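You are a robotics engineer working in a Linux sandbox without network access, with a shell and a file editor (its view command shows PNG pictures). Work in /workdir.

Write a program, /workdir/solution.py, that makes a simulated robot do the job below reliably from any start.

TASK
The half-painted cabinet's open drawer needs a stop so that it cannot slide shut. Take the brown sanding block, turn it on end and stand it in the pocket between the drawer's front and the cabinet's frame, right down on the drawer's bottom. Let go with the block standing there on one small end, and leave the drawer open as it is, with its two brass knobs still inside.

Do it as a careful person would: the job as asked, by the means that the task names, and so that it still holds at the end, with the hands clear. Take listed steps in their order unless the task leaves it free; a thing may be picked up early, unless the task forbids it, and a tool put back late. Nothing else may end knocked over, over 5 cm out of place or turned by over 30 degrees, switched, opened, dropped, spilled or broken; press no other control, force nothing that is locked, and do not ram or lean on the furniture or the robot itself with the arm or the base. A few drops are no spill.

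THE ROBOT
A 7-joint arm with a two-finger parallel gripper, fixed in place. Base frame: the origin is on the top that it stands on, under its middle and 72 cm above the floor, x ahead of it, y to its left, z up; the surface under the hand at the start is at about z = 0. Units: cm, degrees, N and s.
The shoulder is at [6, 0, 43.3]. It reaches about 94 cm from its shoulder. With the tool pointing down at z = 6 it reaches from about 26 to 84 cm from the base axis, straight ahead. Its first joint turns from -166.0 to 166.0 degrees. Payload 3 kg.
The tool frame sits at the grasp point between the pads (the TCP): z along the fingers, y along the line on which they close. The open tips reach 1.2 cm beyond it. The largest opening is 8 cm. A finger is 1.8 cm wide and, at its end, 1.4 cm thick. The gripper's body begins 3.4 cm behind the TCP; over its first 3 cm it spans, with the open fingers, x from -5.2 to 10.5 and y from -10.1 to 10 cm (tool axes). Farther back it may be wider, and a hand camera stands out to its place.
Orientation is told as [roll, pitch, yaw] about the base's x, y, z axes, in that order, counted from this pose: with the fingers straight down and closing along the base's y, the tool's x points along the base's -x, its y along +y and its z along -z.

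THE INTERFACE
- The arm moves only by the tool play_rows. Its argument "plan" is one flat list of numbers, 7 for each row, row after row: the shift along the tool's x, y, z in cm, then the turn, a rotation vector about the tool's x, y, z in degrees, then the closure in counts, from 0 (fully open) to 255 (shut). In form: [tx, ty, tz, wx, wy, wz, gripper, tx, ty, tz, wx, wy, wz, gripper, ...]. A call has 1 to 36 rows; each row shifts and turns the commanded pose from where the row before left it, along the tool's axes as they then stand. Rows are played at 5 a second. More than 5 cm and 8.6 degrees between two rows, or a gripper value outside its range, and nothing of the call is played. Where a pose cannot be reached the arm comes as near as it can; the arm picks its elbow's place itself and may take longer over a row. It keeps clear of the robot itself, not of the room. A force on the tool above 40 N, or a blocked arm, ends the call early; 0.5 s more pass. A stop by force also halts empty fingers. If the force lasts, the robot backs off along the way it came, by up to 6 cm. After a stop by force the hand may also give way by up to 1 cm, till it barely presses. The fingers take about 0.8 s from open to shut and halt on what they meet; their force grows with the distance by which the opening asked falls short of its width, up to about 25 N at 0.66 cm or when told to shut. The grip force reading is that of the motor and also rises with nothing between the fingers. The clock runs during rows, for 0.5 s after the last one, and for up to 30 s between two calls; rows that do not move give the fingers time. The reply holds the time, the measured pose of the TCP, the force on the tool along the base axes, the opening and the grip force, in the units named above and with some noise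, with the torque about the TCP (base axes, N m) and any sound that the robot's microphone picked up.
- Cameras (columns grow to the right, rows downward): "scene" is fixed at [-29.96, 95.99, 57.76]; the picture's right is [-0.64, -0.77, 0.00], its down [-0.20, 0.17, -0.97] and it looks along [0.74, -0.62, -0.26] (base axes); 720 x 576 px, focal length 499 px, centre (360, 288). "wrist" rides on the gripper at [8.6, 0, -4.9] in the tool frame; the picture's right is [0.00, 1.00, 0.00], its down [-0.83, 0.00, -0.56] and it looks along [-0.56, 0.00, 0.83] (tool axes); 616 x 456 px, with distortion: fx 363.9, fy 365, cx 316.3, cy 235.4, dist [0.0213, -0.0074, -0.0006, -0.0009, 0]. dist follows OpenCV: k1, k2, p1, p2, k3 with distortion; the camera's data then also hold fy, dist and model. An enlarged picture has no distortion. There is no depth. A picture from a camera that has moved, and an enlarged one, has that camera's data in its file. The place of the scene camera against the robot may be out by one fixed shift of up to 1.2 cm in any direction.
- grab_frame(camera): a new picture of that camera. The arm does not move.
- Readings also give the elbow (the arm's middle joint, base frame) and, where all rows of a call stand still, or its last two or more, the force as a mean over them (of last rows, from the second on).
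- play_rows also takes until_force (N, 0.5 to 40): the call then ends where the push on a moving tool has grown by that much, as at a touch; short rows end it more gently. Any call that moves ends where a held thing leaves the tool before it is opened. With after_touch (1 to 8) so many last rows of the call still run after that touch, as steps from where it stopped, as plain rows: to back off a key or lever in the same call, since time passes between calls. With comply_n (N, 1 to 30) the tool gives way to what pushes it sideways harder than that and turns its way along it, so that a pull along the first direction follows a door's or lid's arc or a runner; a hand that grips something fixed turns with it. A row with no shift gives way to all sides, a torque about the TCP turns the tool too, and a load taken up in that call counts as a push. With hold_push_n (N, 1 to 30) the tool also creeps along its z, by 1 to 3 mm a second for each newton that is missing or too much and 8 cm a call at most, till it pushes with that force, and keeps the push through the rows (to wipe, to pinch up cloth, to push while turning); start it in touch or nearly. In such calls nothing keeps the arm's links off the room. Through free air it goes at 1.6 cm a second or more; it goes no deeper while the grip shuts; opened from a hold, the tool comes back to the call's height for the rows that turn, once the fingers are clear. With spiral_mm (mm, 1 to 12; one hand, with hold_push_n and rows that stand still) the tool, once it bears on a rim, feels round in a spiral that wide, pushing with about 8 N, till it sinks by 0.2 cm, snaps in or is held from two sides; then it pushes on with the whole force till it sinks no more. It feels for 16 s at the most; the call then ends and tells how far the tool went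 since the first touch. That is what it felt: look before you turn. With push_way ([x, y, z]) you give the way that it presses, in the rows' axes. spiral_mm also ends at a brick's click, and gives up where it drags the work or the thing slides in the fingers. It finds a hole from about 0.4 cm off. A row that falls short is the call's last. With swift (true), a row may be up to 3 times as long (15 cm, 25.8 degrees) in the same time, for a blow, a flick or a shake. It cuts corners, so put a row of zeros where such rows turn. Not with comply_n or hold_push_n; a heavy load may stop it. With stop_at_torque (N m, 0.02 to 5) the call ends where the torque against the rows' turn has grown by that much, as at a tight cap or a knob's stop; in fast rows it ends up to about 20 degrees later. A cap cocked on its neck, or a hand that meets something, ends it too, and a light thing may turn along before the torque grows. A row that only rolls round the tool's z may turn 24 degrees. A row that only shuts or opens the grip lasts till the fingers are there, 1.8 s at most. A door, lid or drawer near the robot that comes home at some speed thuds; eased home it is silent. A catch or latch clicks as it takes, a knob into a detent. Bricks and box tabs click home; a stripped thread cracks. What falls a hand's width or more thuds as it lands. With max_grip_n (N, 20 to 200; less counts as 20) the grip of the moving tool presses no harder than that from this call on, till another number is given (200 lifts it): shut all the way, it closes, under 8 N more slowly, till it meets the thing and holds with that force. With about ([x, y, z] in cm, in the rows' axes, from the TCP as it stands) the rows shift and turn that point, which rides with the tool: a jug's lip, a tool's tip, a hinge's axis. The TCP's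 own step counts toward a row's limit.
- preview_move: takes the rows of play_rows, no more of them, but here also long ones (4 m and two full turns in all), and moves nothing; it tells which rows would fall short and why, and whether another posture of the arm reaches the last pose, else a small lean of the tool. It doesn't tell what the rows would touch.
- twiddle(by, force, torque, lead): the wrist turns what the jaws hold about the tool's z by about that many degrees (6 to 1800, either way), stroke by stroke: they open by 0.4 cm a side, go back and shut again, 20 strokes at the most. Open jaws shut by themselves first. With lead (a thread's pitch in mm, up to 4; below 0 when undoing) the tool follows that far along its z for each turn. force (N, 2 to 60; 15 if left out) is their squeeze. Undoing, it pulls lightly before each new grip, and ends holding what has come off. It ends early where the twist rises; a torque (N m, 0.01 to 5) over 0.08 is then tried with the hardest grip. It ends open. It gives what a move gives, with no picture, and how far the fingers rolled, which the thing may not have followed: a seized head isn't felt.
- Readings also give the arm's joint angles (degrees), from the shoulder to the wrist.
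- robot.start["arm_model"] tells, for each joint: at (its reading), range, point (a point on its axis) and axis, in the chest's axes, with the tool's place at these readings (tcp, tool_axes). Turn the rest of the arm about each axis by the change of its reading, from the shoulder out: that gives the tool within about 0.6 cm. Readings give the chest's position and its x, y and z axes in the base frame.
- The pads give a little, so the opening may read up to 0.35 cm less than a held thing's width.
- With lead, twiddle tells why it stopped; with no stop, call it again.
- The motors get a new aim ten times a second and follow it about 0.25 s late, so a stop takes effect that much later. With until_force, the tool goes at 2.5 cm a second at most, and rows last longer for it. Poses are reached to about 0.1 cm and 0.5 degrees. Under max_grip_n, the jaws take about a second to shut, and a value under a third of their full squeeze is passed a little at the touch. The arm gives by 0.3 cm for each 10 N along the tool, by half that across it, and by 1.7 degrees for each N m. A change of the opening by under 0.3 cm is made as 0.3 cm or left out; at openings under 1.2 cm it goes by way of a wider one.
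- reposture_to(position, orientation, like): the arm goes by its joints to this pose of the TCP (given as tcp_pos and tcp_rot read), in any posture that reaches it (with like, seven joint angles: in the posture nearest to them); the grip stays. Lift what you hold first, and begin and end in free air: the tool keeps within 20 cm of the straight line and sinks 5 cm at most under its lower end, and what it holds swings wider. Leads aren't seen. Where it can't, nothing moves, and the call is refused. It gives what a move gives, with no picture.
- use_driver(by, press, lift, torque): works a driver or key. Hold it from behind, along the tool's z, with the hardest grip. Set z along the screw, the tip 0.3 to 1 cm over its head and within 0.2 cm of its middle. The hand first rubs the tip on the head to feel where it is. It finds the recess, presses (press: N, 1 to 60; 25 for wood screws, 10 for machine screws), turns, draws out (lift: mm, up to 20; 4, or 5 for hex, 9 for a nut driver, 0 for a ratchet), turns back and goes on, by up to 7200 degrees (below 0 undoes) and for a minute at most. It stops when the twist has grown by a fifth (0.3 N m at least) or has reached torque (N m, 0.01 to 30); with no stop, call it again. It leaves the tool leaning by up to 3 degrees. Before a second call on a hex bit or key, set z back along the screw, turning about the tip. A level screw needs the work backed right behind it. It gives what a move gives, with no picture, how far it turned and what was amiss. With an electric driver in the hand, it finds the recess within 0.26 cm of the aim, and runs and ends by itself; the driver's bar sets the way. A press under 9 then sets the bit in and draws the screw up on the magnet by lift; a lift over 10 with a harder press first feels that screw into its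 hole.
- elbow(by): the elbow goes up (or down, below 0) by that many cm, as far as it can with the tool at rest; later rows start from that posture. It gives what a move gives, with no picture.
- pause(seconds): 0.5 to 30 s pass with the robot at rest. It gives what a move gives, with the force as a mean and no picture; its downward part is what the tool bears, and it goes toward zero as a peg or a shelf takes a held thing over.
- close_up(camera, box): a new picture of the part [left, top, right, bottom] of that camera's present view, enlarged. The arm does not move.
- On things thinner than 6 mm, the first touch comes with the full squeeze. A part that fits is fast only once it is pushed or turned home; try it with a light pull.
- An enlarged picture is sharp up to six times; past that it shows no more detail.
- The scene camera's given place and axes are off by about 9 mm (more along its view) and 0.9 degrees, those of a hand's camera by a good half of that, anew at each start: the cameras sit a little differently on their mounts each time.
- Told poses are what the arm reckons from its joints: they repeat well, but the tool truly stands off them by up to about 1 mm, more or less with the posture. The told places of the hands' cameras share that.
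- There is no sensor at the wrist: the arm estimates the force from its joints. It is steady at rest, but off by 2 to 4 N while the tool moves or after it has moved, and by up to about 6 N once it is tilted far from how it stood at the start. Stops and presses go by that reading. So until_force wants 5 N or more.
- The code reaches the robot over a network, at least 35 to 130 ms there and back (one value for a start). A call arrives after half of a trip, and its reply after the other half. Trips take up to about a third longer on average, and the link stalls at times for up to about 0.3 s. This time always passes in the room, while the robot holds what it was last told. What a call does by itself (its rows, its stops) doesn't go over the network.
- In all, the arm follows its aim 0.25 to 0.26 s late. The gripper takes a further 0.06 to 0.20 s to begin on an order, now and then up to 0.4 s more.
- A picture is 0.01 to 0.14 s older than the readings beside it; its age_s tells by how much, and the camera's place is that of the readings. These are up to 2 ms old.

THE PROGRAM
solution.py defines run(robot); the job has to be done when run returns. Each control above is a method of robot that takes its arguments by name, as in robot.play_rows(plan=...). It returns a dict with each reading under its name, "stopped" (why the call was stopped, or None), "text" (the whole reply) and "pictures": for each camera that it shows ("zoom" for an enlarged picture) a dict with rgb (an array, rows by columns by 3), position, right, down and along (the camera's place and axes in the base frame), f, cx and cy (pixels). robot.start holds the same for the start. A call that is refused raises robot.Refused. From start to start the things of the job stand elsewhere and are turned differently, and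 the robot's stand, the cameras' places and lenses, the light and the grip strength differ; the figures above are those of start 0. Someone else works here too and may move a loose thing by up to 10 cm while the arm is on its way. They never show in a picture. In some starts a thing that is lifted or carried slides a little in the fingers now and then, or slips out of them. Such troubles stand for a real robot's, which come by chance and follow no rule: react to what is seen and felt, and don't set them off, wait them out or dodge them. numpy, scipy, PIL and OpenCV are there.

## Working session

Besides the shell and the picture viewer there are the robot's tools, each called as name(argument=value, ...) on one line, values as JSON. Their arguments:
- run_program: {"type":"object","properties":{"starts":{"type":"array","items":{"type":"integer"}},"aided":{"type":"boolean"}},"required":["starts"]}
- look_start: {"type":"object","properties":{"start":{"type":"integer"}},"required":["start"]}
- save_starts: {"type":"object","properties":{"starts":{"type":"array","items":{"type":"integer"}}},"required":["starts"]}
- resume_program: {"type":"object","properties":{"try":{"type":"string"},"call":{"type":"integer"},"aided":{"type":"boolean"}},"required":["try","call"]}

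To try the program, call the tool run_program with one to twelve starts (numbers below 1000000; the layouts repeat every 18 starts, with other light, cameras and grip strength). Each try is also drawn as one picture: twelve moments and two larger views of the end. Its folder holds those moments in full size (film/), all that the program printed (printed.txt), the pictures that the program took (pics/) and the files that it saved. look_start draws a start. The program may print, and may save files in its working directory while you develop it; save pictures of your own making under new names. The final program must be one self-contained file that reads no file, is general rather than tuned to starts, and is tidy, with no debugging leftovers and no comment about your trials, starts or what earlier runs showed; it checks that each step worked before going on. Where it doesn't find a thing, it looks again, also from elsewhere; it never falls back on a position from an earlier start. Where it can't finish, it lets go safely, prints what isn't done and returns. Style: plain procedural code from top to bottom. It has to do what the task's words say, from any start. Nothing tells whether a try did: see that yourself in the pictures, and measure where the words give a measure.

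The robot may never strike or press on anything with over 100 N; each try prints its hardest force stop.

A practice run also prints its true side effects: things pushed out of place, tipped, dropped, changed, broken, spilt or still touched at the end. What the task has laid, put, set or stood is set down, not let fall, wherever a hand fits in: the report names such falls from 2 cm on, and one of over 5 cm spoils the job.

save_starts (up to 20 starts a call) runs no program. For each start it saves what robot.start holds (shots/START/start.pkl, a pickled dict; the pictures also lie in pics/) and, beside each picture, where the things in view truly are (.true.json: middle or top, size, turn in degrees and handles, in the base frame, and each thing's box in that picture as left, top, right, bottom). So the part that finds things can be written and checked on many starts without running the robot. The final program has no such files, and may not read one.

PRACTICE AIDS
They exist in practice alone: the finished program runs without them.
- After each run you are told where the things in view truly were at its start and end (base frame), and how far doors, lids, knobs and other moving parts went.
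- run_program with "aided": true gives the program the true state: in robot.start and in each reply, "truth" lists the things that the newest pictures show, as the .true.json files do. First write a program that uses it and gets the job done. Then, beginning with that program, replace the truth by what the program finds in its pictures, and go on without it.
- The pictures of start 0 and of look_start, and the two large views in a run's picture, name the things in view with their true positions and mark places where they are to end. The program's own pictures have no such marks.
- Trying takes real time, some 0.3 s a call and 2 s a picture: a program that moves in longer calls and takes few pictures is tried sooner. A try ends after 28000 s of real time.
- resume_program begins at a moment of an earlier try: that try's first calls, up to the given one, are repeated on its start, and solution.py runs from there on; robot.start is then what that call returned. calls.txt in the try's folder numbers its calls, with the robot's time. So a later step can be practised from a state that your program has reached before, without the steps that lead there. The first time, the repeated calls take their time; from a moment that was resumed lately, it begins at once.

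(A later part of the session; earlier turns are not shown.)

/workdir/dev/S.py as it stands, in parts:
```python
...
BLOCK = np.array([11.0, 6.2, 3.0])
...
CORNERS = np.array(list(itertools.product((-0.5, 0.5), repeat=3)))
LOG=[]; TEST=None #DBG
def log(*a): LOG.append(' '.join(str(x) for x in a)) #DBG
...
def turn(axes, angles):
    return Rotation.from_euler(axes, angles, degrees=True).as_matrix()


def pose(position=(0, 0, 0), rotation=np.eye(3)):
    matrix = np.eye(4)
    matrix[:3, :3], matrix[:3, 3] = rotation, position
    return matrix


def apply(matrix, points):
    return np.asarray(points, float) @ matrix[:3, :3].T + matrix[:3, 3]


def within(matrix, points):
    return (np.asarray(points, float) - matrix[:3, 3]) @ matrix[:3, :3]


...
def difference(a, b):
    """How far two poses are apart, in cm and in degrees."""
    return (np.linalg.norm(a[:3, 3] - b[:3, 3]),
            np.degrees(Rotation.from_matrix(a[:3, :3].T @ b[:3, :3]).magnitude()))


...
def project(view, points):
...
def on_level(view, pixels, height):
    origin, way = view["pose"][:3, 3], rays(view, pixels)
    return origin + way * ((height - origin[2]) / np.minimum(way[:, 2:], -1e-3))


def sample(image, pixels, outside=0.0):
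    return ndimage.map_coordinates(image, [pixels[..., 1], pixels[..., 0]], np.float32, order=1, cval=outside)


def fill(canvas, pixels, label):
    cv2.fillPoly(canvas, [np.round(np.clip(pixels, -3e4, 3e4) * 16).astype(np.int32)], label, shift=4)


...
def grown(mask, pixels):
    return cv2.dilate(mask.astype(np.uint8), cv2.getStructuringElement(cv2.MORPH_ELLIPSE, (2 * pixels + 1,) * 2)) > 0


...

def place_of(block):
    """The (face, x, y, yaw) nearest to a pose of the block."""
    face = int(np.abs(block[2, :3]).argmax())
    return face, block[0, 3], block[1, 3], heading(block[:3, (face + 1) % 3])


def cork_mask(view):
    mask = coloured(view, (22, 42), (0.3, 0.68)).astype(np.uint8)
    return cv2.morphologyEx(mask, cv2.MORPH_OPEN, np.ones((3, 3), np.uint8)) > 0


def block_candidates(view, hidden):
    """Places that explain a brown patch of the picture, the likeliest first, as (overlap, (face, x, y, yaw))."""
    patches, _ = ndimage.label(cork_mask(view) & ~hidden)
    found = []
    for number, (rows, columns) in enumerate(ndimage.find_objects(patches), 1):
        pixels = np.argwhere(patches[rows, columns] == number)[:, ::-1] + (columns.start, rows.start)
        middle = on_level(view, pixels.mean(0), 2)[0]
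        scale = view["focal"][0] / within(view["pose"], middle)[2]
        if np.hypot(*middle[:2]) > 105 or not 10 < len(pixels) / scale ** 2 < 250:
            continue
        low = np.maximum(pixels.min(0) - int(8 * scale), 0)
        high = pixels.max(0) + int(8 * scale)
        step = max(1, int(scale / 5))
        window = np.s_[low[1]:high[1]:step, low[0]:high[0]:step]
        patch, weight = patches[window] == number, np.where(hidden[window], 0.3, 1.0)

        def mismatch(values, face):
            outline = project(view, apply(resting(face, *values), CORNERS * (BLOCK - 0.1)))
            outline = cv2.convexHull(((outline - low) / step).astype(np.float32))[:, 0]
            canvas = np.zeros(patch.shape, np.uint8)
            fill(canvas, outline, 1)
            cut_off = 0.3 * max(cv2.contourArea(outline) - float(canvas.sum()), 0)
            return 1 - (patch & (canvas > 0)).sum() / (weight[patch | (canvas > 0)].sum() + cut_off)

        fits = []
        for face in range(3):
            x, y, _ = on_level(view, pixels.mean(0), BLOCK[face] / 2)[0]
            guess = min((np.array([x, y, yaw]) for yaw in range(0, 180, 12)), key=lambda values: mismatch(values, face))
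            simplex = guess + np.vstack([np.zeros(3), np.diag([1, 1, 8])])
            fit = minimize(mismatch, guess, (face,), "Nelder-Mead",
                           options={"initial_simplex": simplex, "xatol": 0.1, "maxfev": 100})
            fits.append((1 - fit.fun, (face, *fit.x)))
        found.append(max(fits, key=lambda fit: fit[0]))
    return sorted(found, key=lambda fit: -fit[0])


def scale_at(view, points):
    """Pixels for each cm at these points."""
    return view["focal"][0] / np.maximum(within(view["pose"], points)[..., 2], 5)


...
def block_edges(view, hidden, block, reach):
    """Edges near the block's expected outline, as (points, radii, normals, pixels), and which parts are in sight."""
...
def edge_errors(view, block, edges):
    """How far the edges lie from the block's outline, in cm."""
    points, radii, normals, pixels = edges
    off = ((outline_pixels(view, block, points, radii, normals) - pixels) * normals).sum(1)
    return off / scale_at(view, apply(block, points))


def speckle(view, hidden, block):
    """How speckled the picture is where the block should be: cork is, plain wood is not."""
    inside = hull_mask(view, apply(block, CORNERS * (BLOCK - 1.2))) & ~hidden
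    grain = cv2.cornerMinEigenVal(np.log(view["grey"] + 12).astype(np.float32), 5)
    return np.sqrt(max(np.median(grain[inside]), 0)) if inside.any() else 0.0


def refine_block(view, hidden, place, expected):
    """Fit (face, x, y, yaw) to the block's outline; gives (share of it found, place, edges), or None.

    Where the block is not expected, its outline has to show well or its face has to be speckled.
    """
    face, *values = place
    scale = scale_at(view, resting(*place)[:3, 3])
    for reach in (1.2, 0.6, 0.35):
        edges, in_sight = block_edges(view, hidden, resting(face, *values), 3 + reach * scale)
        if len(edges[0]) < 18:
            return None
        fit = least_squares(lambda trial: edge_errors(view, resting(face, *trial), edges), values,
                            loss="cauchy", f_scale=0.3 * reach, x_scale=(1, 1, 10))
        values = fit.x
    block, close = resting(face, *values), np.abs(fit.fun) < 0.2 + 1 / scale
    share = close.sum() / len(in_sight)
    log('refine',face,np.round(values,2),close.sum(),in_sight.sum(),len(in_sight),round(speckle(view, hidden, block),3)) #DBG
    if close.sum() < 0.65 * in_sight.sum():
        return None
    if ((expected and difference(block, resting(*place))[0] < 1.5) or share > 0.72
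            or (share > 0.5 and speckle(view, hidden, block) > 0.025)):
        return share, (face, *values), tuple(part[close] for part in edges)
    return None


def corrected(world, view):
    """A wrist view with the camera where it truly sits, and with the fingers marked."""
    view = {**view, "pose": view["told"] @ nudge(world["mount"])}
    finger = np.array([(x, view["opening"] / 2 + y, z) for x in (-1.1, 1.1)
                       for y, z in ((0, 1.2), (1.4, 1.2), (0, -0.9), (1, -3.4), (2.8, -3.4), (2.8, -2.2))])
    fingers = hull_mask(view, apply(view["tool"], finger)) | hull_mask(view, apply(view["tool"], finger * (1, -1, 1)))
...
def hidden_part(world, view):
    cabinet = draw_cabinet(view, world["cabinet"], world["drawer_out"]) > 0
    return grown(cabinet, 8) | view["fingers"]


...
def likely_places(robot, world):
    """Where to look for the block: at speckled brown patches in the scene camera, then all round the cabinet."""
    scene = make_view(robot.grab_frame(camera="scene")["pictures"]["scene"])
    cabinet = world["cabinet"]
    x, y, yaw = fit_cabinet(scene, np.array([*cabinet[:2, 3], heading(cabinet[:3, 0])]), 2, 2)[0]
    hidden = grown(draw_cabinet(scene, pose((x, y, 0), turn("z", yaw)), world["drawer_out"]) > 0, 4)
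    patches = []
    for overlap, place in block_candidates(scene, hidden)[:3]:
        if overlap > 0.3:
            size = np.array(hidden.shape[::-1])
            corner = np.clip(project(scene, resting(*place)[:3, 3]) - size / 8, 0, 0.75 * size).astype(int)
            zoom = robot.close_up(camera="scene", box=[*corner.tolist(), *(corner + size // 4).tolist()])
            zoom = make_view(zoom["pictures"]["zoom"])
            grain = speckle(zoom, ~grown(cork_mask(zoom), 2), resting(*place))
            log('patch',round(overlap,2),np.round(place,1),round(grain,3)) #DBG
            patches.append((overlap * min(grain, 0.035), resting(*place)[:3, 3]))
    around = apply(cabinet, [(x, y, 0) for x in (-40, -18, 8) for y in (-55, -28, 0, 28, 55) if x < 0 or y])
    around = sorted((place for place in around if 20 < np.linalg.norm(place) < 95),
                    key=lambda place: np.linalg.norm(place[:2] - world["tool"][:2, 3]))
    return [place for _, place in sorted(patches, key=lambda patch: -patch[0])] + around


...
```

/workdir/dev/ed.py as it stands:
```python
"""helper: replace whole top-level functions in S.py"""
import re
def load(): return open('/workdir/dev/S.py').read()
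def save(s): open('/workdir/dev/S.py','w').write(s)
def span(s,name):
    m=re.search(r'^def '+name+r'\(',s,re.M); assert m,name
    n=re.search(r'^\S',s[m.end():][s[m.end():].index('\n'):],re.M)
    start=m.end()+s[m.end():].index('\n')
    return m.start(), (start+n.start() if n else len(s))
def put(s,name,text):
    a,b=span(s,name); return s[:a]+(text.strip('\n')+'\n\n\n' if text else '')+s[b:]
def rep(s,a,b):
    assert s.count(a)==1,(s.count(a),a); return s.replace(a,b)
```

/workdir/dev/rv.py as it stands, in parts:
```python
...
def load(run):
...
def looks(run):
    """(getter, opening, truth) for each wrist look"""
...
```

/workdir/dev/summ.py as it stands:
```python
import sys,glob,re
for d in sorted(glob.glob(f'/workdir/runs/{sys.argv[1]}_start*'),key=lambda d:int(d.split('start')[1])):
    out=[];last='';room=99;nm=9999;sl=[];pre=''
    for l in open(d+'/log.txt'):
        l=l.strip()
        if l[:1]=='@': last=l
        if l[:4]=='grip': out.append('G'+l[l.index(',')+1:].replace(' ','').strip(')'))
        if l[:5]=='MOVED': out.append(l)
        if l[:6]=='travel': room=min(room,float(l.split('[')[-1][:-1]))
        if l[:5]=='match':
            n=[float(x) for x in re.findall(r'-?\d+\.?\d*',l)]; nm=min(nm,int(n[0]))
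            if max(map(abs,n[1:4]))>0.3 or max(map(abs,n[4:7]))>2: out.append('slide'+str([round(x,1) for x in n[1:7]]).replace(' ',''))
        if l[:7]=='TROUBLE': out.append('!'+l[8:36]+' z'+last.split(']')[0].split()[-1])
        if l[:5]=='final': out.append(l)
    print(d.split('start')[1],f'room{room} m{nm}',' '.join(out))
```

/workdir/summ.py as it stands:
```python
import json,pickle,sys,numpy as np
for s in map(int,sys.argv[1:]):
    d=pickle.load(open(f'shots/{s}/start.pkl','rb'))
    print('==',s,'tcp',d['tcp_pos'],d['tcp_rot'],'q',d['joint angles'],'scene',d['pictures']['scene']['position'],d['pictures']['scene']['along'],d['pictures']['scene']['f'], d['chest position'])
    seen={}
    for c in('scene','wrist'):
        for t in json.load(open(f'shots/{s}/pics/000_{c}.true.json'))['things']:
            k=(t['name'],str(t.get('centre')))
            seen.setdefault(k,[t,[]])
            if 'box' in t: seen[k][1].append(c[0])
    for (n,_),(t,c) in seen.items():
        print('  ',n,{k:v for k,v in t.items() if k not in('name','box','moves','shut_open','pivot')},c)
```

```bash
cd /workdir/dev; python summ.py 014 | cut -c1-400; grep -n "^grip" -A62 ../runs/014_start11/log.txt | cut -c1-150 | head -75; ls ../runs/014_start11/pics/*wrist.png | head -20 | xargs -n1 basename | tr '\n' ' '; ls ../runs/014_start13/pics/*wrist.png | tail -1
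```

```text
11 room2.9 m186 G0,180,5.0 slide[-0.0,-0.0,0.5,0.4,0.2,0.1] G45,180,2.7 G12,0,2.4 slide[3.5,-0.1,-0.1,-0.5,1.3,-1.0] !slid z16.01 !the block has shifted in the z16.01 !the block has slipped out of z22.93 !the block is no longer in si z47.23 !the block is nowhere to be s z39.97 !the block is no longer in si z47.26 !the block is nowhere to be s z39.98 !the block is no longer in si z47.23 !the block 
12 room2.7 m118 G0,180,5.0 !the block has slipped out of z7.76 G0,180,5.0 !the block has slipped out of z9.31 G40,180,2.7 G12,0,2.4 final [-5.06  0.02 48.09] 0.0
13 room3.3 m85 G35,180,2.7 !the block is not where it wa z6.41 G35,180,2.7 slide[-0.3,-0.0,-0.0,-0.1,0.2,0.1] G12,0,2.4 final [-5.47  0.01 48.08] 0.1
14 room2.8 m173 G0,180,5.0 slide[-0.0,0.0,0.4,-0.1,0.1,0.0] G40,180,2.7 G12,0,2.4 final [-5.32  0.02 48.07] 0.0
15 room3.1 m227 G0,180,5.0 slide[0.0,0.0,0.4,0.4,0.0,-0.0] G45,180,2.7 G12,0,2.4 final [-5.51  0.08 48.1 ] 0.1
17 room3.1 m84 G40,180,2.7 slide[-0.3,0.0,0.0,0.3,0.1,0.0] G12,0,2.4 final [-5.45 -0.08 48.07] 0.2
54:grip (0, 0, 180, 5.0)
55-   @ 45.3 [36.52, 62.75, 9.41] [0.0, -0.1, 85.7] [-1.2, 0.2, -1.1] 8.0 0.1 None []
56-TRUTH [36.4, 62.3, 1.5] -94.0 0 [0.0, 3.0]
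57-refine 2 [36.47 62.19 85.91] 72 72 72 0.045
58-refine 2 [36.47 62.19 85.93] 72 72 72 0.045
59-adjust 1 [ 2.   36.48 62.26 85.85] [-0.28 -0.07  0.54  0.14  0.01 -0.39] 0.01
60-glide [36.52 62.76  6.4 ] [ 0.   0.  85.8] {'until_force': 9}
61-   @ 47.5 [36.53, 62.77, 6.4] [0.0, 0.0, 86.2] [-0.3, 1.1, -1.6] 8.0 0.1 None []
62-   @ 48.6 [36.52, 62.76, 6.38] [0.0, 0.0, 86.1] [-0.4, 1.0, -1.6] 8.0 0.0 None []
63-TRUTH [36.4, 62.3, 1.5] -94.0 0 [0.0, 3.0]
64-refine 2 [36.49 62.28 85.98] 73 76 76 0.036
65-refine 2 [36.49 62.28 85.99] 73 76 76 0.036
66-adjust 1 [ 2.   36.48 62.26 85.87] [-0.27 -0.09  0.55  0.12  0.   -0.39] 0.01
67-glide [36.52 62.76  1.9 ] [ 0.   0.  85.9] {'until_force': 9}
68-   @ 51.3 [36.55, 62.76, 1.9] [0.0, 0.0, 85.6] [-1.1, -0.1, -1.5] 8.0 0.0 None []
69-   @ 52.7 [36.55, 62.76, 1.9] [0.0, 0.0, 85.6] [-1.3, -0.1, -1.3] 6.17 34.4 None []
70-   @ 53.8 [36.55, 62.76, 1.9] [0.0, 0.0, 85.6] [-1.2, -0.1, -1.3] 6.17 33.7 None []
71-TRUTH [36.5, 62.3, 1.5] -94.0 0 [0.0, 3.0]
72-match 256 [ 0.05  0.13 -0.12 -0.06 -0.   -0.37] 0.36
73-marks {(0, 1): 262, (2, 1): 354}
74-glide [36.55 62.76  9.4 ] [ 0.   0.  85.6] {}
75-   @ 55.9 [36.5, 62.73, 9.34] [0.0, 0.1, 85.6] [-1.0, -0.7, -2.6] 6.17 33.9 None []
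76-   @ 57.0 [36.51, 62.75, 9.34] [0.0, 0.0, 85.6] [-0.6, -0.7, -2.1] 6.17 34.0 None []
77-TRUTH [36.5, 62.3, 8.9] -94.0 0 [7.4, 10.4]
78-match 335 [-0.04  0.   -0.03  0.   -0.01 -0.03] 0.25
79-hold [ 0.46 -0.    0.43] block [36.47 62.29  8.91] tilt 0.0
80-go a free spot of the bench 157 35 [3.8 7. ] 3
81-   @ 60.5 [39.44, 61.13, 8.93] [1.4, -1.7, 5.1] [-0.7, 0.0, -1.7] 6.17 33.6 None []
82-travel [ 72.  55. -12.  89.  16.  36.  48.] dev 0.8 elbow [[0.2 0.1]] room [6.1]
83-   @ 61.7 [42.94, 59.11, 9.42] [0.0, -0.2, -19.9] [-1.8, 1.7, -1.4] 6.17 33.3 None []
84-travel [ 72.  56. -17.  86.  22.  41.  66.] dev 1.1 elbow [[0.2 0.1]] room [5.]
85-   @ 62.8 [42.95, 59.12, 9.39] [-0.2, -0.2, -20.4] [-2.6, 1.7, -1.9] 6.17 34.0 None []
86-TRUTH [42.5, 59.3, 9.0] 160.0 0 [7.4, 10.5]
87-match 344 [ 0.01  0.03  0.01 -0.08  0.14  0.03] 0.23
88-hold [ 0.48 -0.03  0.42] block [42.5  59.26  8.97] tilt 0.4
89-glide [42.94 59.12  3.39] [ -0.1   0.1 -20.3] {'until_force': 9}
90-   @ 66.2 [42.9, 59.06, 3.39] [0.1, 0.4, -20.4] [-1.1, -0.2, -1.5] 6.17 34.5 None []
91-   @ 67.3 [42.88, 59.07, 3.41] [0.1, 0.4, -20.3] [-1.1, -0.3, -1.4] 6.17 34.1 None []
92-TRUTH [42.4, 59.3, 3.0] 160.0 0 [1.5, 4.6]
93-match 326 [ 0.04 -0.03  0.05  0.07 -0.09 -0.09] 0.25
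94-hold [0.52 0.   0.37] block [42.39 59.25  3.04] tilt 0.4
95-glide [42.97 59.08  0.67] [ -0.    0.  -20.2] {'until_force': 5}
96-   @ 71.8 [42.96, 59.17, 1.93] [0.0, 0.1, -20.5] [0.1, 0.5, -0.3] 6.17 34.1 stopped in row 19: the force on the tool changed by as much  []
97-   @ 72.9 [42.95, 59.18, 1.93] [0.0, 0.2, -20.4] [0.3, 0.5, -0.6] 6.17 33.7 None []
98-TRUTH [42.5, 59.3, 1.5] 160.0 0 [0.0, 3.0]
99-match 310 [-0.02  0.02 -0.04 -0.06  0.14 -0.  ] 0.25
100-hold [ 0.5  -0.02  0.42] block [42.47 59.34  1.52] tilt 0.1
101-   @ 74.5 [42.91, 59.15, 1.92] [0.0, 0.2, -20.0] [0.1, -0.6, -2.1] 7.97 0.1 None []
102-glide [42.91 59.15  9.42] [ -0.    0.2 -20. ] {}
103-   @ 76.3 [42.91, 59.09, 9.41] [0.0, 0.1, -19.9] [-0.7, 0.8, -1.9] 7.97 0.2 None []
104-   @ 77.4 [42.91, 59.11, 9.41] [0.0, 0.2, -19.9] [-0.8, 0.7, -1.9] 7.97 0.1 None []
105-TRUTH [42.5, 59.3, 1.5] 160.0 0 [0.0, 3.0]
106-match 216 [-0.02 -0.    0.48  0.37  0.18  0.14] 0.15
107-onward {(0, 180, 5.0): 31.7, (40, 180, 2.7): 22.7, (0, 180, 2.0): 32.1, (45, 180, 2.7): 21.8, (0, 0, 2.0): 32.0, (20, 180, 2.0): 32.6, (35, 180, 2
108-go the block 45 3 [2.5 7. ] 4
109-   @ 83.3 [43.06, 61.23, 11.02] [-0.5, -4.4, 0.5] [-1.5, 0.2, -1.9] 7.97 0.1 None []
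110-travel [ 70.  56. -13.  84.  10.  40.  55.] dev 0.9 elbow [[0.3 0.2]] room [5.]
111-   @ 85.9 [38.91, 62.01, 11.84] [-19.5, 21.7, 103.9] [-0.4, 0.6, -3.0] 7.97 0.2 None []
112-travel [ 72.  56.  -6.  80. -30.  54. -19.] dev 1.2 elbow [[0.2 0.1]] room [6.4]
113-   @ 87.4 [39.81, 60.3, 9.4] [0.2, 45.1, 160.1] [0.6, 0.8, -0.9] 7.97 0.1 None []
114-travel [ 70.  58.  -1.  83. -57.  56. -49.] dev 0.5 elbow [[0.1 0.1]] room [5.5]
115:grip (0.5, 45, 180, 2.7)
116-   @ 88.5 [39.8, 60.3, 9.38] [0.0, 45.0, 159.7] [0.3, 0.4, -0.8] 7.97 0.1 None []
117-TRUTH [42.5, 59.3, 1.5] 160.0 0 [0.0, 3.0]
118-refine 2 [ 42.58  59.38 159.43] 62 62 62 0.049
119-refine 2 [ 42.58  59.38 159.44] 62 62 62 0.049
120-adjust 2 [  2.    42.58  59.38 159.43] [-0.27 -0.09  0.57  0.13  0.01 -0.4 ] 0.02
121-glide [39.96 60.36  6.4 ] [  0.   45.  159.4] {'until_force': 9}
122-   @ 90.6 [39.98, 60.37, 6.4] [0.0, 45.0, 159.7] [1.4, 0.3, 0.4] 7.97 0.1 None []
123-   @ 91.6 [39.98, 60.36, 6.39] [0.0, 45.0, 159.7] [1.4, 0.3, 0.4] 7.97 0.0 None []
124-TRUTH [42.5, 59.3, 1.5] 160.0 0 [0.0, 3.0]
125-refine 2 [ 42.62  59.38 159.45] 50 50 62 0.041
126-refine 2 [ 42.62  59.38 159.46] 50 50 62 0.041
127-adjust 2 [  2.    42.59  59.38 159.44] [-0.27 -0.08  0.58  0.13  0.01 -0.4 ] 0.01
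128-glide [39.97 60.37  1.9 ] [  0.   45.  159.4] {'until_force': 9}
000_wrist.png 006_wrist.png 015_wrist.png 020_wrist.png 023_wrist.png 027_wrist.png 031_wrist.png 034_wrist.png 039_wrist.png 043_wrist.png 048_wrist.png 051_wrist.png 055_wrist.png 060_wrist.png 067_wrist.png 070_wrist.png 075_wrist.png 079_wrist.png 084_wrist.png 087_wrist.png ../runs/014_start13/pics/136_wrist.png
```

```bash
cd /workdir/dev; grep -n "TROUBLE slid" -B6 -A62 ../runs/014_start11/log.txt | grep -v "travel\|  @" | cut -c1-150; ls ../runs/014_start11/pics/*wrist.png | sed -n 21,32p| xargs -n1 basename | tr '\n' ' '; python - <<'E'
import cv2,glob,numpy as np
f=sorted(glob.glob('/workdir/runs/014_start11/pics/*wrist.png'))[22:27]+['/workdir/runs/014_start13/pics/136_wrist.png']
im=[cv2.imread(x) for x in f]
cv2.imwrite('/workdir/dev/t.png',cv2.resize(np.vstack([np.hstack(im[:3]),np.hstack(im[3:])]),None,fx=.8,fy=.8,interpolation=cv2.INTER_AREA))
E
```

```text
197-TRUTH [42.2, 59.4, 9.3] 30.0 89 [3.7, 14.9]
198-match 489 [ 3.55 -0.05 -0.08 -0.5   1.3  -1.02] 0.12
199-match 571 [-0.    0.   -0.   -0.02 -0.01 -0.  ] 0.12
200-hold [ 1.41 -0.03  6.42] block [42.24 59.4   9.44] tilt 1.7
201:TROUBLE slid
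202-TROUBLE the block has shifted in the fingers, which leaves the hand no room
205-TRUTH [42.2, 59.4, 9.3] 30.0 89 [3.7, 14.9]
206-match 542 [0.   0.   0.   0.02 0.01 0.  ] 0.12
207-hold [ 1.4  -0.03  6.42] block [42.24 59.4   9.44] tilt 1.7
208-go the pocket 119 10 [2.5 7. ] 6
211-TROUBLE the block has slipped out of the fingers
215-TRUTH [48.1, 69.6, 3.9] 46.0 81 [0.0, 7.8]
216-refine 2 [ 48.4   70.94 -82.26] 21 72 72 0.04
217-patch 0.78 [  1.   47.2  70.6 144.2] 0.051
218-go a view of the bench 289 69 [6. 7.] 3
226-TRUTH [48.1, 69.6, 3.9] 46.0 81 [0.0, 7.8]
227-refine 2 [48.21 71.32 96.74] 25 60 60 0.027
228-go a view of the bench 588 55 [6. 7.] 2
232-TRUTH [48.1, 69.6, 3.9] 46.0 81 [0.0, 7.8]
233-refine 2 [47.75 70.42 45.29] 29 65 65 0.031
234-go a view of the bench 115 34 [6.  6.3] 2
240-TRUTH [48.1, 69.6, 3.9] 46.0 81 [0.0, 7.8]
241-refine 2 [48.7  71.38 98.13] 26 64 64 0.025
242-go a view of the bench 386 96 [6.  4.9] 2
246-TRUTH [48.1, 69.6, 3.9] 46.0 81 [0.0, 7.8]
247-refine 1 [ 48.5   68.82 131.78] 37 59 59 0.048
248-go a view of the bench 898 36 [6. 7.] 2
254-TRUTH [48.1, 69.6, 3.9] 46.0 81 [0.0, 7.8]
255-refine 2 [47.48 70.64 84.97] 30 67 67 0.04
256-go a view of the bench 341 30 [6. 7.] 2
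262-TRUTH [48.1, 69.6, 3.9] 46.0 81 [0.0, 7.8]
263-refine 1 [ 48.51  69.98 136.67] 29 30 50 0.05
091_wrist.png 096_wrist.png 101_wrist.png 104_wrist.png 109_wrist.png 112_wrist.png 116_wrist.png 122_wrist.png 130_wrist.png 133_wrist.png 138_wrist.png 141_wrist.png 
```

View /workdir/dev/t.png

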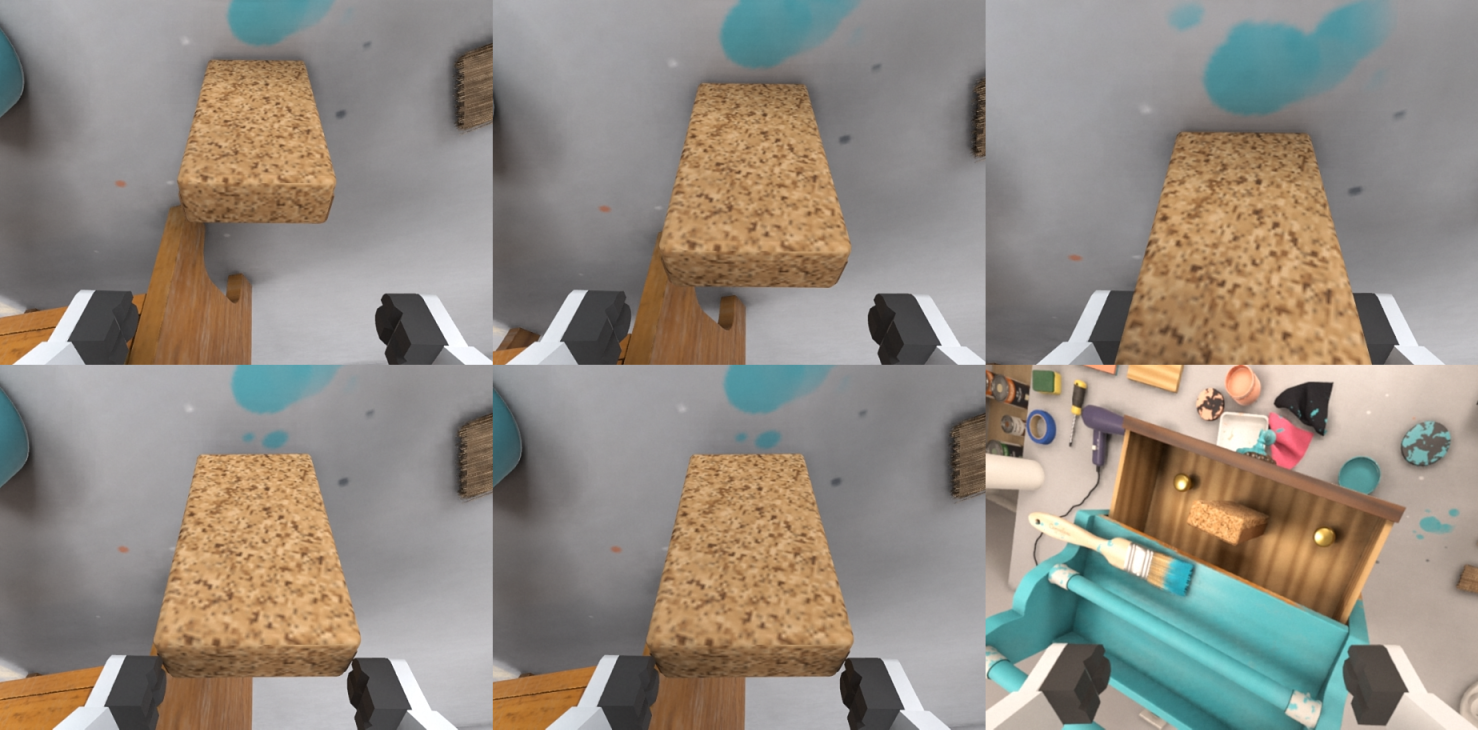

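```bash
cd /workdir/dev; cat rv.py; python - <<'E'
import cv2,glob,numpy as np
f=sorted(glob.glob('/workdir/runs/014_start11/pics/*wrist.png'))[27:31]
g=sorted(glob.glob('/workdir/runs/013_start5/pics/*wrist.png'))
print([x[-13:-10] for x in g])
f+=g[25:27]
im=[cv2.imread(x) for x in f]
cv2.imwrite('/workdir/dev/t.png',cv2.resize(np.vstack([np.hstack(im[:3]),np.hstack(im[3:])]),None,fx=.9,fy=.9,interpolation=cv2.INTER_AREA))
E
```

```text
import pickle, numpy as np, cv2, json, glob, re, S
from PIL import Image
np.set_printoptions(suppress=True,linewidth=200,precision=2)
def load(run):
    d='/workdir/runs/'+run
    w=pickle.load(open(d+'/world.pkl','rb')); S.set_heights(w,w['heights']); w['spots']=[]
    views=[]
    for f in sorted(glob.glob(d+'/pics/*_wrist.png'))[1:]:
        def get(f=f,opening=8.0):
            p=json.load(open(f[:-4]+'.json')); p['rgb']=np.array(Image.open(f).convert('RGB'))
            v=S.make_view(p); return {**v,'told':v['pose'],'tool':v['pose']@np.linalg.inv(w['camera']),'opening':opening,'raw':p['rgb']}
        views.append(get)
    return w,views
def looks(run):
    """(getter, opening, truth) for each wrist look"""
    d='/workdir/runs/'+run
    w,V=load(run)
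    lines=[l for l in open(d+'/log.txt').read().split('\n') if not l.startswith('MOVED')]
    num=lambda l:[float(x) for x in re.findall(r'-?\d+\.?\d*',l)]
    E=[(num(lines[i-1]),num(l)) for i,l in enumerate(lines) if l.startswith('TRUTH')]
    out=[];k=0
    for g,f in zip(V,sorted(glob.glob(d+'/pics/*_wrist.json'))[1:]):
        p=json.load(open(f)); tool=S.pose(p['position'],np.column_stack([p['right'],p['down'],p['along']]))@np.linalg.inv(w['camera'])
        if k<len(E) and np.linalg.norm(tool[:3,3]-E[k][0][1:4])<0.15: out.append((g,E[k][0][10],E[k][1])); k+=1
        else: out.append((g,8.0,None))
    return w,out
['000', '005', '013', '017', '020', '023', '028', '032', '037', '040', '047', '050', '054', '059', '063', '067', '072', '075', '083', '091', '096', '099', '102', '107', '112', '117', '120', '123', '127', '130', '135', '138', '144', '148', '151', '155', '161', '164', '169', '172', '178', '181', '185', '189', '194', '198', '202', '205', '212', '215', '219', '222', '226', '231']
```

View /workdir/dev/t.png

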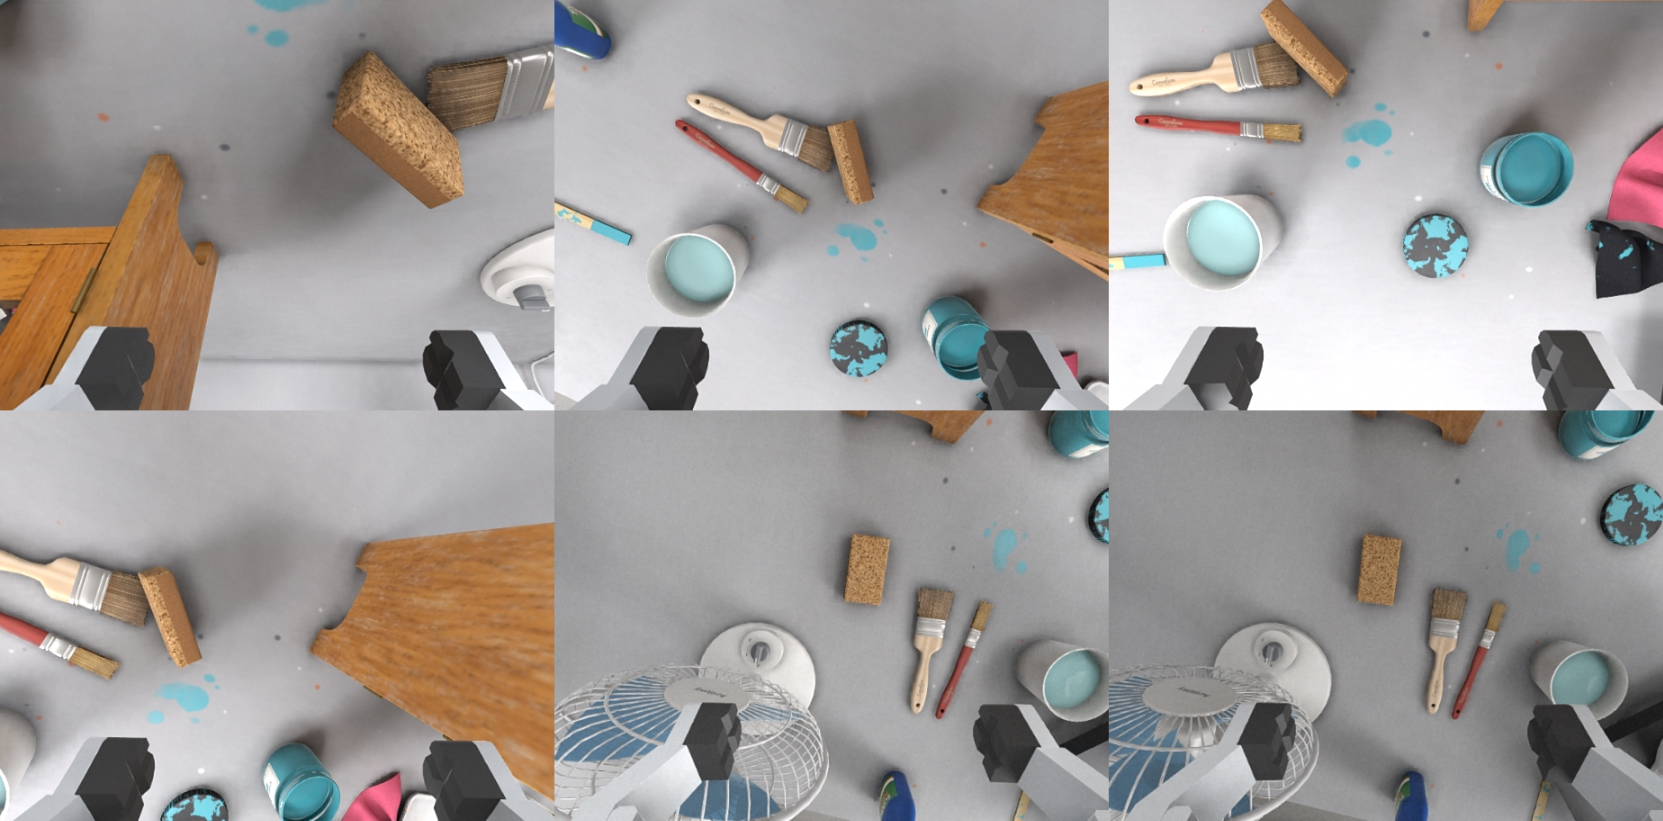

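```bash
cd /workdir/dev; cp S.py prev014.py; cat > e2.py <<'E'
from ed import *
s=load()
s=put(s,'resting','''
def resting(face, x, y, yaw, lift=0.0, roll=0.0, pitch=0.0):
    """The block's pose with its axis number `face` upright. These values, the first four or all, are its "place"."""
    return pose((x, y, lift + BLOCK[face] / 2), turn("zxy", (yaw, roll, pitch)) @ np.roll(np.eye(3), face + 1, axis=1))
''')
s=put(s,'place_of','''
def place_of(block):
    face = int(np.abs(block[2, :3]).argmax())
    axes = np.roll(block[:3, :3], -face - 1, axis=1)
    axes[:, 1:] *= np.sign(axes[2, 2])
    yaw, roll, pitch = Rotation.from_matrix(axes).as_euler("zxy", degrees=True)
    return face, block[0, 3], block[1, 3], yaw, block[2, 3] - BLOCK[face] / 2, roll, pitch
''')
s=rep(s,'''    """Places that explain a brown patch of the picture, the likeliest first, as (overlap, (face, x, y, yaw))."""''',
'''    """For the three likeliest brown patches, the places that explain each, the best first, as (overlap, place)."""''')
s=rep(s,'''        found.append(max(fits, key=lambda fit: fit[0]))
    return sorted(found, key=lambda fit: -fit[0])''','''        found.append(sorted(fits, reverse=True))
    return sorted(found, reverse=True)[:3]''')
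s=rep(s,'for overlap, place in block_candidates(scene, hidden)[:3]:','for (overlap, place), *_ in block_candidates(scene, hidden):')
s=put(s,'refine_block','''
def refine_block(view, hidden, place, expected):
    """Fit a place to the block's outline; gives (share of it found, place, edges), or None.

    Where the block is not expected, its outline has to show well or its face has to be speckled.
    """
    def errors(values):
        block = resting(place[0], *values)
        hovering = block[2, 3] - np.abs(block[2, :3]) @ BLOCK / 2
        return np.r_[edge_errors(view, block, edges), hovering / 4]

    face, *values = place
    scale = scale_at(view, resting(*place)[:3, 3])
    for reach in (1.2, 0.6, 0.35):
        edges, in_sight = block_edges(view, hidden, resting(face, *values), 3 + reach * scale)
        if len(edges[0]) < 18:
            return None
        fit = least_squares(errors, values, loss="cauchy", f_scale=0.3 * reach,
                            x_scale=(1, 1, 10, 1, 10, 10)[:len(values)], ftol=1e-4)
        values = fit.x
    block, close = resting(face, *values), np.abs(fit.fun[:-1]) < 0.2 + 1 / scale
    share = close.sum() / len(in_sight)
    log('refine',face,np.round(values,2),close.sum(),in_sight.sum(),len(in_sight),round(speckle(view, hidden, block),3),np.abs(fit.fun[:-1][close]).mean().round(3)) #DBG
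    if close.sum() < 0.65 * in_sight.sum():
        return None
    if ((expected and difference(block, resting(*place))[0] < 1.5) or share > 0.72
            or (share > 0.5 and speckle(view, hidden, block) > 0.025)):
        return share, (face, *values), tuple(part[close] for part in edges)
    return None
''')
save(s)
E
python e2.py; cat > tl.py <<'E'
from rv import *
import time,sys
w,L=looks('014_start11'); S.mount_known=lambda w:True
n=0
for g,op,t in L[26:60]:
    if t is None: continue
    v=S.corrected(w,g(opening=op)); h=S.hidden_part(w,v); S.LOG.clear(); t0=time.time()
    c=S.block_candidates(v,h)
    for fits in c[:1]:
        for o,p in fits:
            if o>0.45: S.refine_block(v,h,p,False); S.refine_block(v,h,p+(0,0,0),False)
    print('--',t,round(time.time()-t0,2)); print('\n'.join(S.LOG)); n+=1
    if n>5: break
E
python tl.py
```

```text
-- [48.1, 69.6, 3.9, 46.0, 81.0, 0.0, 7.8] 0.29
refine 2 [47.55 70.48 81.43] 27 72 72 0.041 0.082
refine 2 [47.14 70.32 87.42  0.75 -5.91 30.35] 33 74 74 0.04 0.059
refine 1 [46.46 70.35  1.43] 19 76 76 0.04 0.097
refine 1 [46.37 70.48 -5.37  1.74 -7.56 34.88] 20 72 72 0.036 0.032
refine 0 [45.97 68.55 61.84] 28 76 76 0.045 0.101
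refine 0 [ 43.42  67.45  46.32   2.89   5.45 -21.43] 51 68 68 0.05 0.047
-- [48.1, 69.6, 3.9, 46.0, 81.0, 0.0, 7.8] 0.16
refine 2 [48.23 71.33 96.74] 24 60 60 0.027 0.071
refine 1 [ 48.47  70.93 151.59] 12 48 48 0.038 0.128
-- [48.1, 69.6, 3.9, 46.0, 81.0, 0.0, 7.8] 0.22
refine 2 [47.79 70.43 45.21] 29 65 65 0.031 0.027
refine 2 [ 45.34  68.68  59.78   6.89  59.51 -11.58] 35 69 70 0.032 0.067
refine 0 [ 47.86  71.28 161.82] 21 55 57 0.038 0.138
refine 0 [ 45.81  69.66 160.42   6.94   7.96 -12.94] 26 47 48 0.037 0.094
refine 1 [46.07 70.74 -2.44] 19 58 58 0.037 0.121
refine 1 [46.81 69.93 12.7   0.71 16.55 12.28] 29 61 61 0.032 0.04
-- [48.1, 69.6, 3.9, 46.0, 81.0, 0.0, 7.8] 0.24
refine 2 [48.7  71.43 97.99] 26 64 64 0.025 0.073
refine 1 [ 47.25  70.88 178.81] 17 54 54 0.027 0.097
refine 1 [ 47.38  71.32 163.6   -1.04  13.32 -17.9 ] 28 61 61 0.029 0.106
refine 0 [ 49.8   73.06 101.3 ] 14 44 44 0.035 0.067
refine 0 [50.   73.24 99.14  4.2   8.38 -9.07] 31 51 51 0.033 0.047
-- [48.1, 69.6, 3.9, 46.0, 81.0, 0.0, 7.8] 0.2
refine 1 [ 48.54  68.81 131.85] 37 59 59 0.048 0.058
refine 1 [ 48.12  69.5  136.78   0.76  13.27   4.86] 56 62 62 0.049 0.043
refine 2 [47.52 69.45 84.63] 15 64 64 0.048 0.126
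refine 2 [ 44.43  73.32 129.    13.67  35.81  42.54] 32 62 62 0.05 0.055
refine 0 [48.35 72.24 41.5 ] 25 53 53 0.048 0.072
refine 0 [47.75 73.28 47.34  0.28 14.95  6.5 ] 33 62 62 0.045 0.044
-- [48.1, 69.6, 3.9, 46.0, 81.0, 0.0, 7.8] 0.27
refine 2 [47.63 70.62 85.76] 33 67 67 0.04 0.13
refine 2 [47.54 70.54 88.84  0.1   8.25 -0.17] 33 67 67 0.04 0.096
refine 1 [46.41 70.55  1.73] 21 65 65 0.041 0.098
refine 1 [ 46.26  70.18 -10.09   0.64   0.51  55.39] 29 58 66 0.039 0.06
refine 0 [45.39 68.48 81.5 ] 16 50 67 0.039 0.126
refine 0 [ 38.6   65.92  49.73   9.03   7.85 -25.56] 35 42 54 0.042 0.066
```

```bash
cd /workdir/dev; cat > e3.py <<'E'
from ed import *
s=load()
s=put(s,'block_candidates','''
def block_candidates(view, hidden):
    """For the three likeliest brown patches, the places that explain each, the best first, as (match, place)."""
    patches, _ = ndimage.label(cork_mask(view) & ~hidden)
    found = []
    for number, (rows, columns) in enumerate(ndimage.find_objects(patches), 1):
        pixels = np.argwhere(patches[rows, columns] == number)[:, ::-1] + (columns.start, rows.start)
        centre = pixels.mean(0)
        middle = on_level(view, centre, 2)[0]
        scale = view["focal"][0] / within(view["pose"], middle)[2]
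        if np.hypot(*middle[:2]) > 105 or not 10 < len(pixels) / scale ** 2 < 250:
            continue
        step, half, slack = scale / 4, 32, 20
        corner = centre - step * (half + slack)
        votes = np.where(patches == number, 1, hidden - 1.0).astype(np.float32)
        votes = sample(votes, corner + step * np.indices((2 * (half + slack),) * 2).T).copy()

        def matched(face, yaw):
            """Slide the block's shape, brown inside and not brown just round it, over the patch."""
            block = resting(face, *on_level(view, centre, BLOCK[face] / 2)[0, :2], yaw)
            outline = (project(view, apply(block, CORNERS * (BLOCK - 0.4))) - centre) / step + half
            shape = np.zeros((2 * half, 2 * half), np.float32)
            fill(shape, cv2.convexHull(outline.astype(np.float32))[:, 0], 1.5)
            shape[grown(shape > 0, 5)] -= 0.5
            _, best, _, shift = cv2.minMaxLoc(cv2.matchTemplate(votes, shape, cv2.TM_CCORR))
            x, y, _ = on_level(view, centre + step * np.subtract(shift, slack), BLOCK[face] / 2)[0]
            return best / np.abs(shape).sum(), (face, x, y, yaw)

        found.append(sorted((max(matched(face, yaw) for yaw in range(0, 180, 5)) for face in range(3)), reverse=True))
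    return sorted(found, reverse=True)[:3]
''')
save(s)
E
python e3.py; sed -i 's/if o>0.45: S.refine/if o>0.45: S.log(round(o,2),np.round(p,1)); S.refine/' tl.py; python tl.py
```

```text
-- [48.1, 69.6, 3.9, 46.0, 81.0, 0.0, 7.8] 0.35
0.82 [  1.   49.   69.5 135. ]
refine 1 [ 49.19  69.77 141.19] 30 76 76 0.048 0.143
refine 1 [ 48.05  69.48 137.1    0.94  11.73   4.11] 70 76 76 0.049 0.03
0.67 [ 0.  45.8 68.4 55. ]
refine 0 [45.98 68.53 62.15] 28 76 76 0.045 0.102
refine 0 [ 43.41  67.45  46.34   2.92   5.45 -21.54] 50 67 67 0.05 0.044
0.65 [ 2.  49.3 69.6 45. ]
refine 2 [48.84 69.3  42.45] 25 72 72 0.048 0.025
refine 2 [ 47.62  69.31  76.89   3.09 -43.82 -77.59] 48 76 76 0.048 0.021
-- [48.1, 69.6, 3.9, 46.0, 81.0, 0.0, 7.8] 0.4
0.77 [  1.   48.4  69.  135. ]
refine 1 [ 48.3   69.16 134.65] 30 51 51 0.019 0.037
refine 1 [ 48.16  69.56 135.95   0.52   9.99   2.4 ] 44 52 52 0.031 0.03
0.76 [ 0.  46.7 67.9 45. ]
refine 0 [46.86 68.25 44.2 ] 23 36 36 0.038 0.094
refine 0 [47.39 69.06 44.62  0.72  9.35 -6.12] 32 41 41 0.035 0.037
0.6 [ 2.  47.6 70.2 45. ]
refine 2 [47.57 70.36 44.99] 31 59 59 0.029 0.042
refine 2 [47.15 70.37 43.22  3.87 -8.39 10.49] 37 63 63 0.028 0.047
-- [48.1, 69.6, 3.9, 46.0, 81.0, 0.0, 7.8] 0.44
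0.71 [  1.   48.5  69.4 130. ]
refine 1 [ 48.77  69.5  136.12] 31 56 59 0.02 0.044
0.71 [ 0.  47.  68.2 40. ]
refine 0 [46.81 68.   45.2 ] 23 50 50 0.037 0.062
refine 0 [45.93 67.44 46.97  0.59  9.27 -5.79] 33 45 45 0.036 0.035
0.58 [ 2.  48.  70.6 70. ]
refine 2 [48.16 70.45 69.  ] 19 67 67 0.033 0.152
refine 2 [47.92 70.11 76.28  0.68 17.12 20.68] 22 66 66 0.033 0.101
-- [48.1, 69.6, 3.9, 46.0, 81.0, 0.0, 7.8] 0.36
0.83 [  1.   48.4  69.2 135. ]
refine 1 [ 48.33  69.15 134.94] 30 50 50 0.016 0.068
refine 1 [ 49.79  70.66 132.82   5.9   16.88 -18.42] 41 58 58 0.017 0.035
0.75 [ 0.  47.6 68.4 45. ]
refine 0 [47.67 68.46 47.16] 37 45 45 0.018 0.083
refine 0 [ 48.89  69.68  42.78   0.73  18.59 -20.17] 51 61 61 0.019 0.045
0.56 [ 2.  48.3 71.5 90. ]
refine 2 [48.62 71.42 97.01] 25 64 64 0.025 0.077
refine 2 [ 49.64  72.28 105.35   6.42 -48.26  -6.15] 31 72 72 0.024 0.051
-- [48.1, 69.6, 3.9, 46.0, 81.0, 0.0, 7.8] 0.22
0.85 [  1.   48.5  68.9 130. ]
refine 1 [ 48.54  68.81 131.73] 37 59 59 0.048 0.056
refine 1 [ 48.12  69.5  136.79   0.77  13.18   4.83] 56 62 62 0.049 0.039
0.8 [ 2.  49.2 68.8 45. ]
refine 2 [48.92 68.84 42.36] 35 63 63 0.048 0.038
refine 2 [47.58 69.85 46.98  4.05 21.98 20.39] 50 61 61 0.049 0.04
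0.73 [  0.  48.  74. 155.]
refine 0 [ 47.81  74.16 159.29] 20 51 51 0.046 0.12
refine 0 [ 45.24  76.78 143.53   8.35  -5.3  -11.38] 30 49 49 0.043 0.066
-- [48.1, 69.6, 3.9, 46.0, 81.0, 0.0, 7.8] 0.32
0.66 [ 2.  48.  70.6 85. ]
refine 2 [47.89 70.63 89.62] 31 67 67 0.04 0.101
refine 2 [47.3  70.47 88.99  0.39  9.02 -0.16] 32 67 67 0.04 0.102
0.66 [  1.   48.4  69.6 140. ]
refine 1 [ 48.26  69.87 134.93] 25 50 65 0.043 0.071
refine 1 [ 48.03  69.36 136.52   0.79  11.26   7.01] 41 48 68 0.041 0.038
0.56 [ 0.  45.5 68.5 70. ]
refine 0 [46.56 68.17 47.55] 20 48 70 0.043 0.082
```

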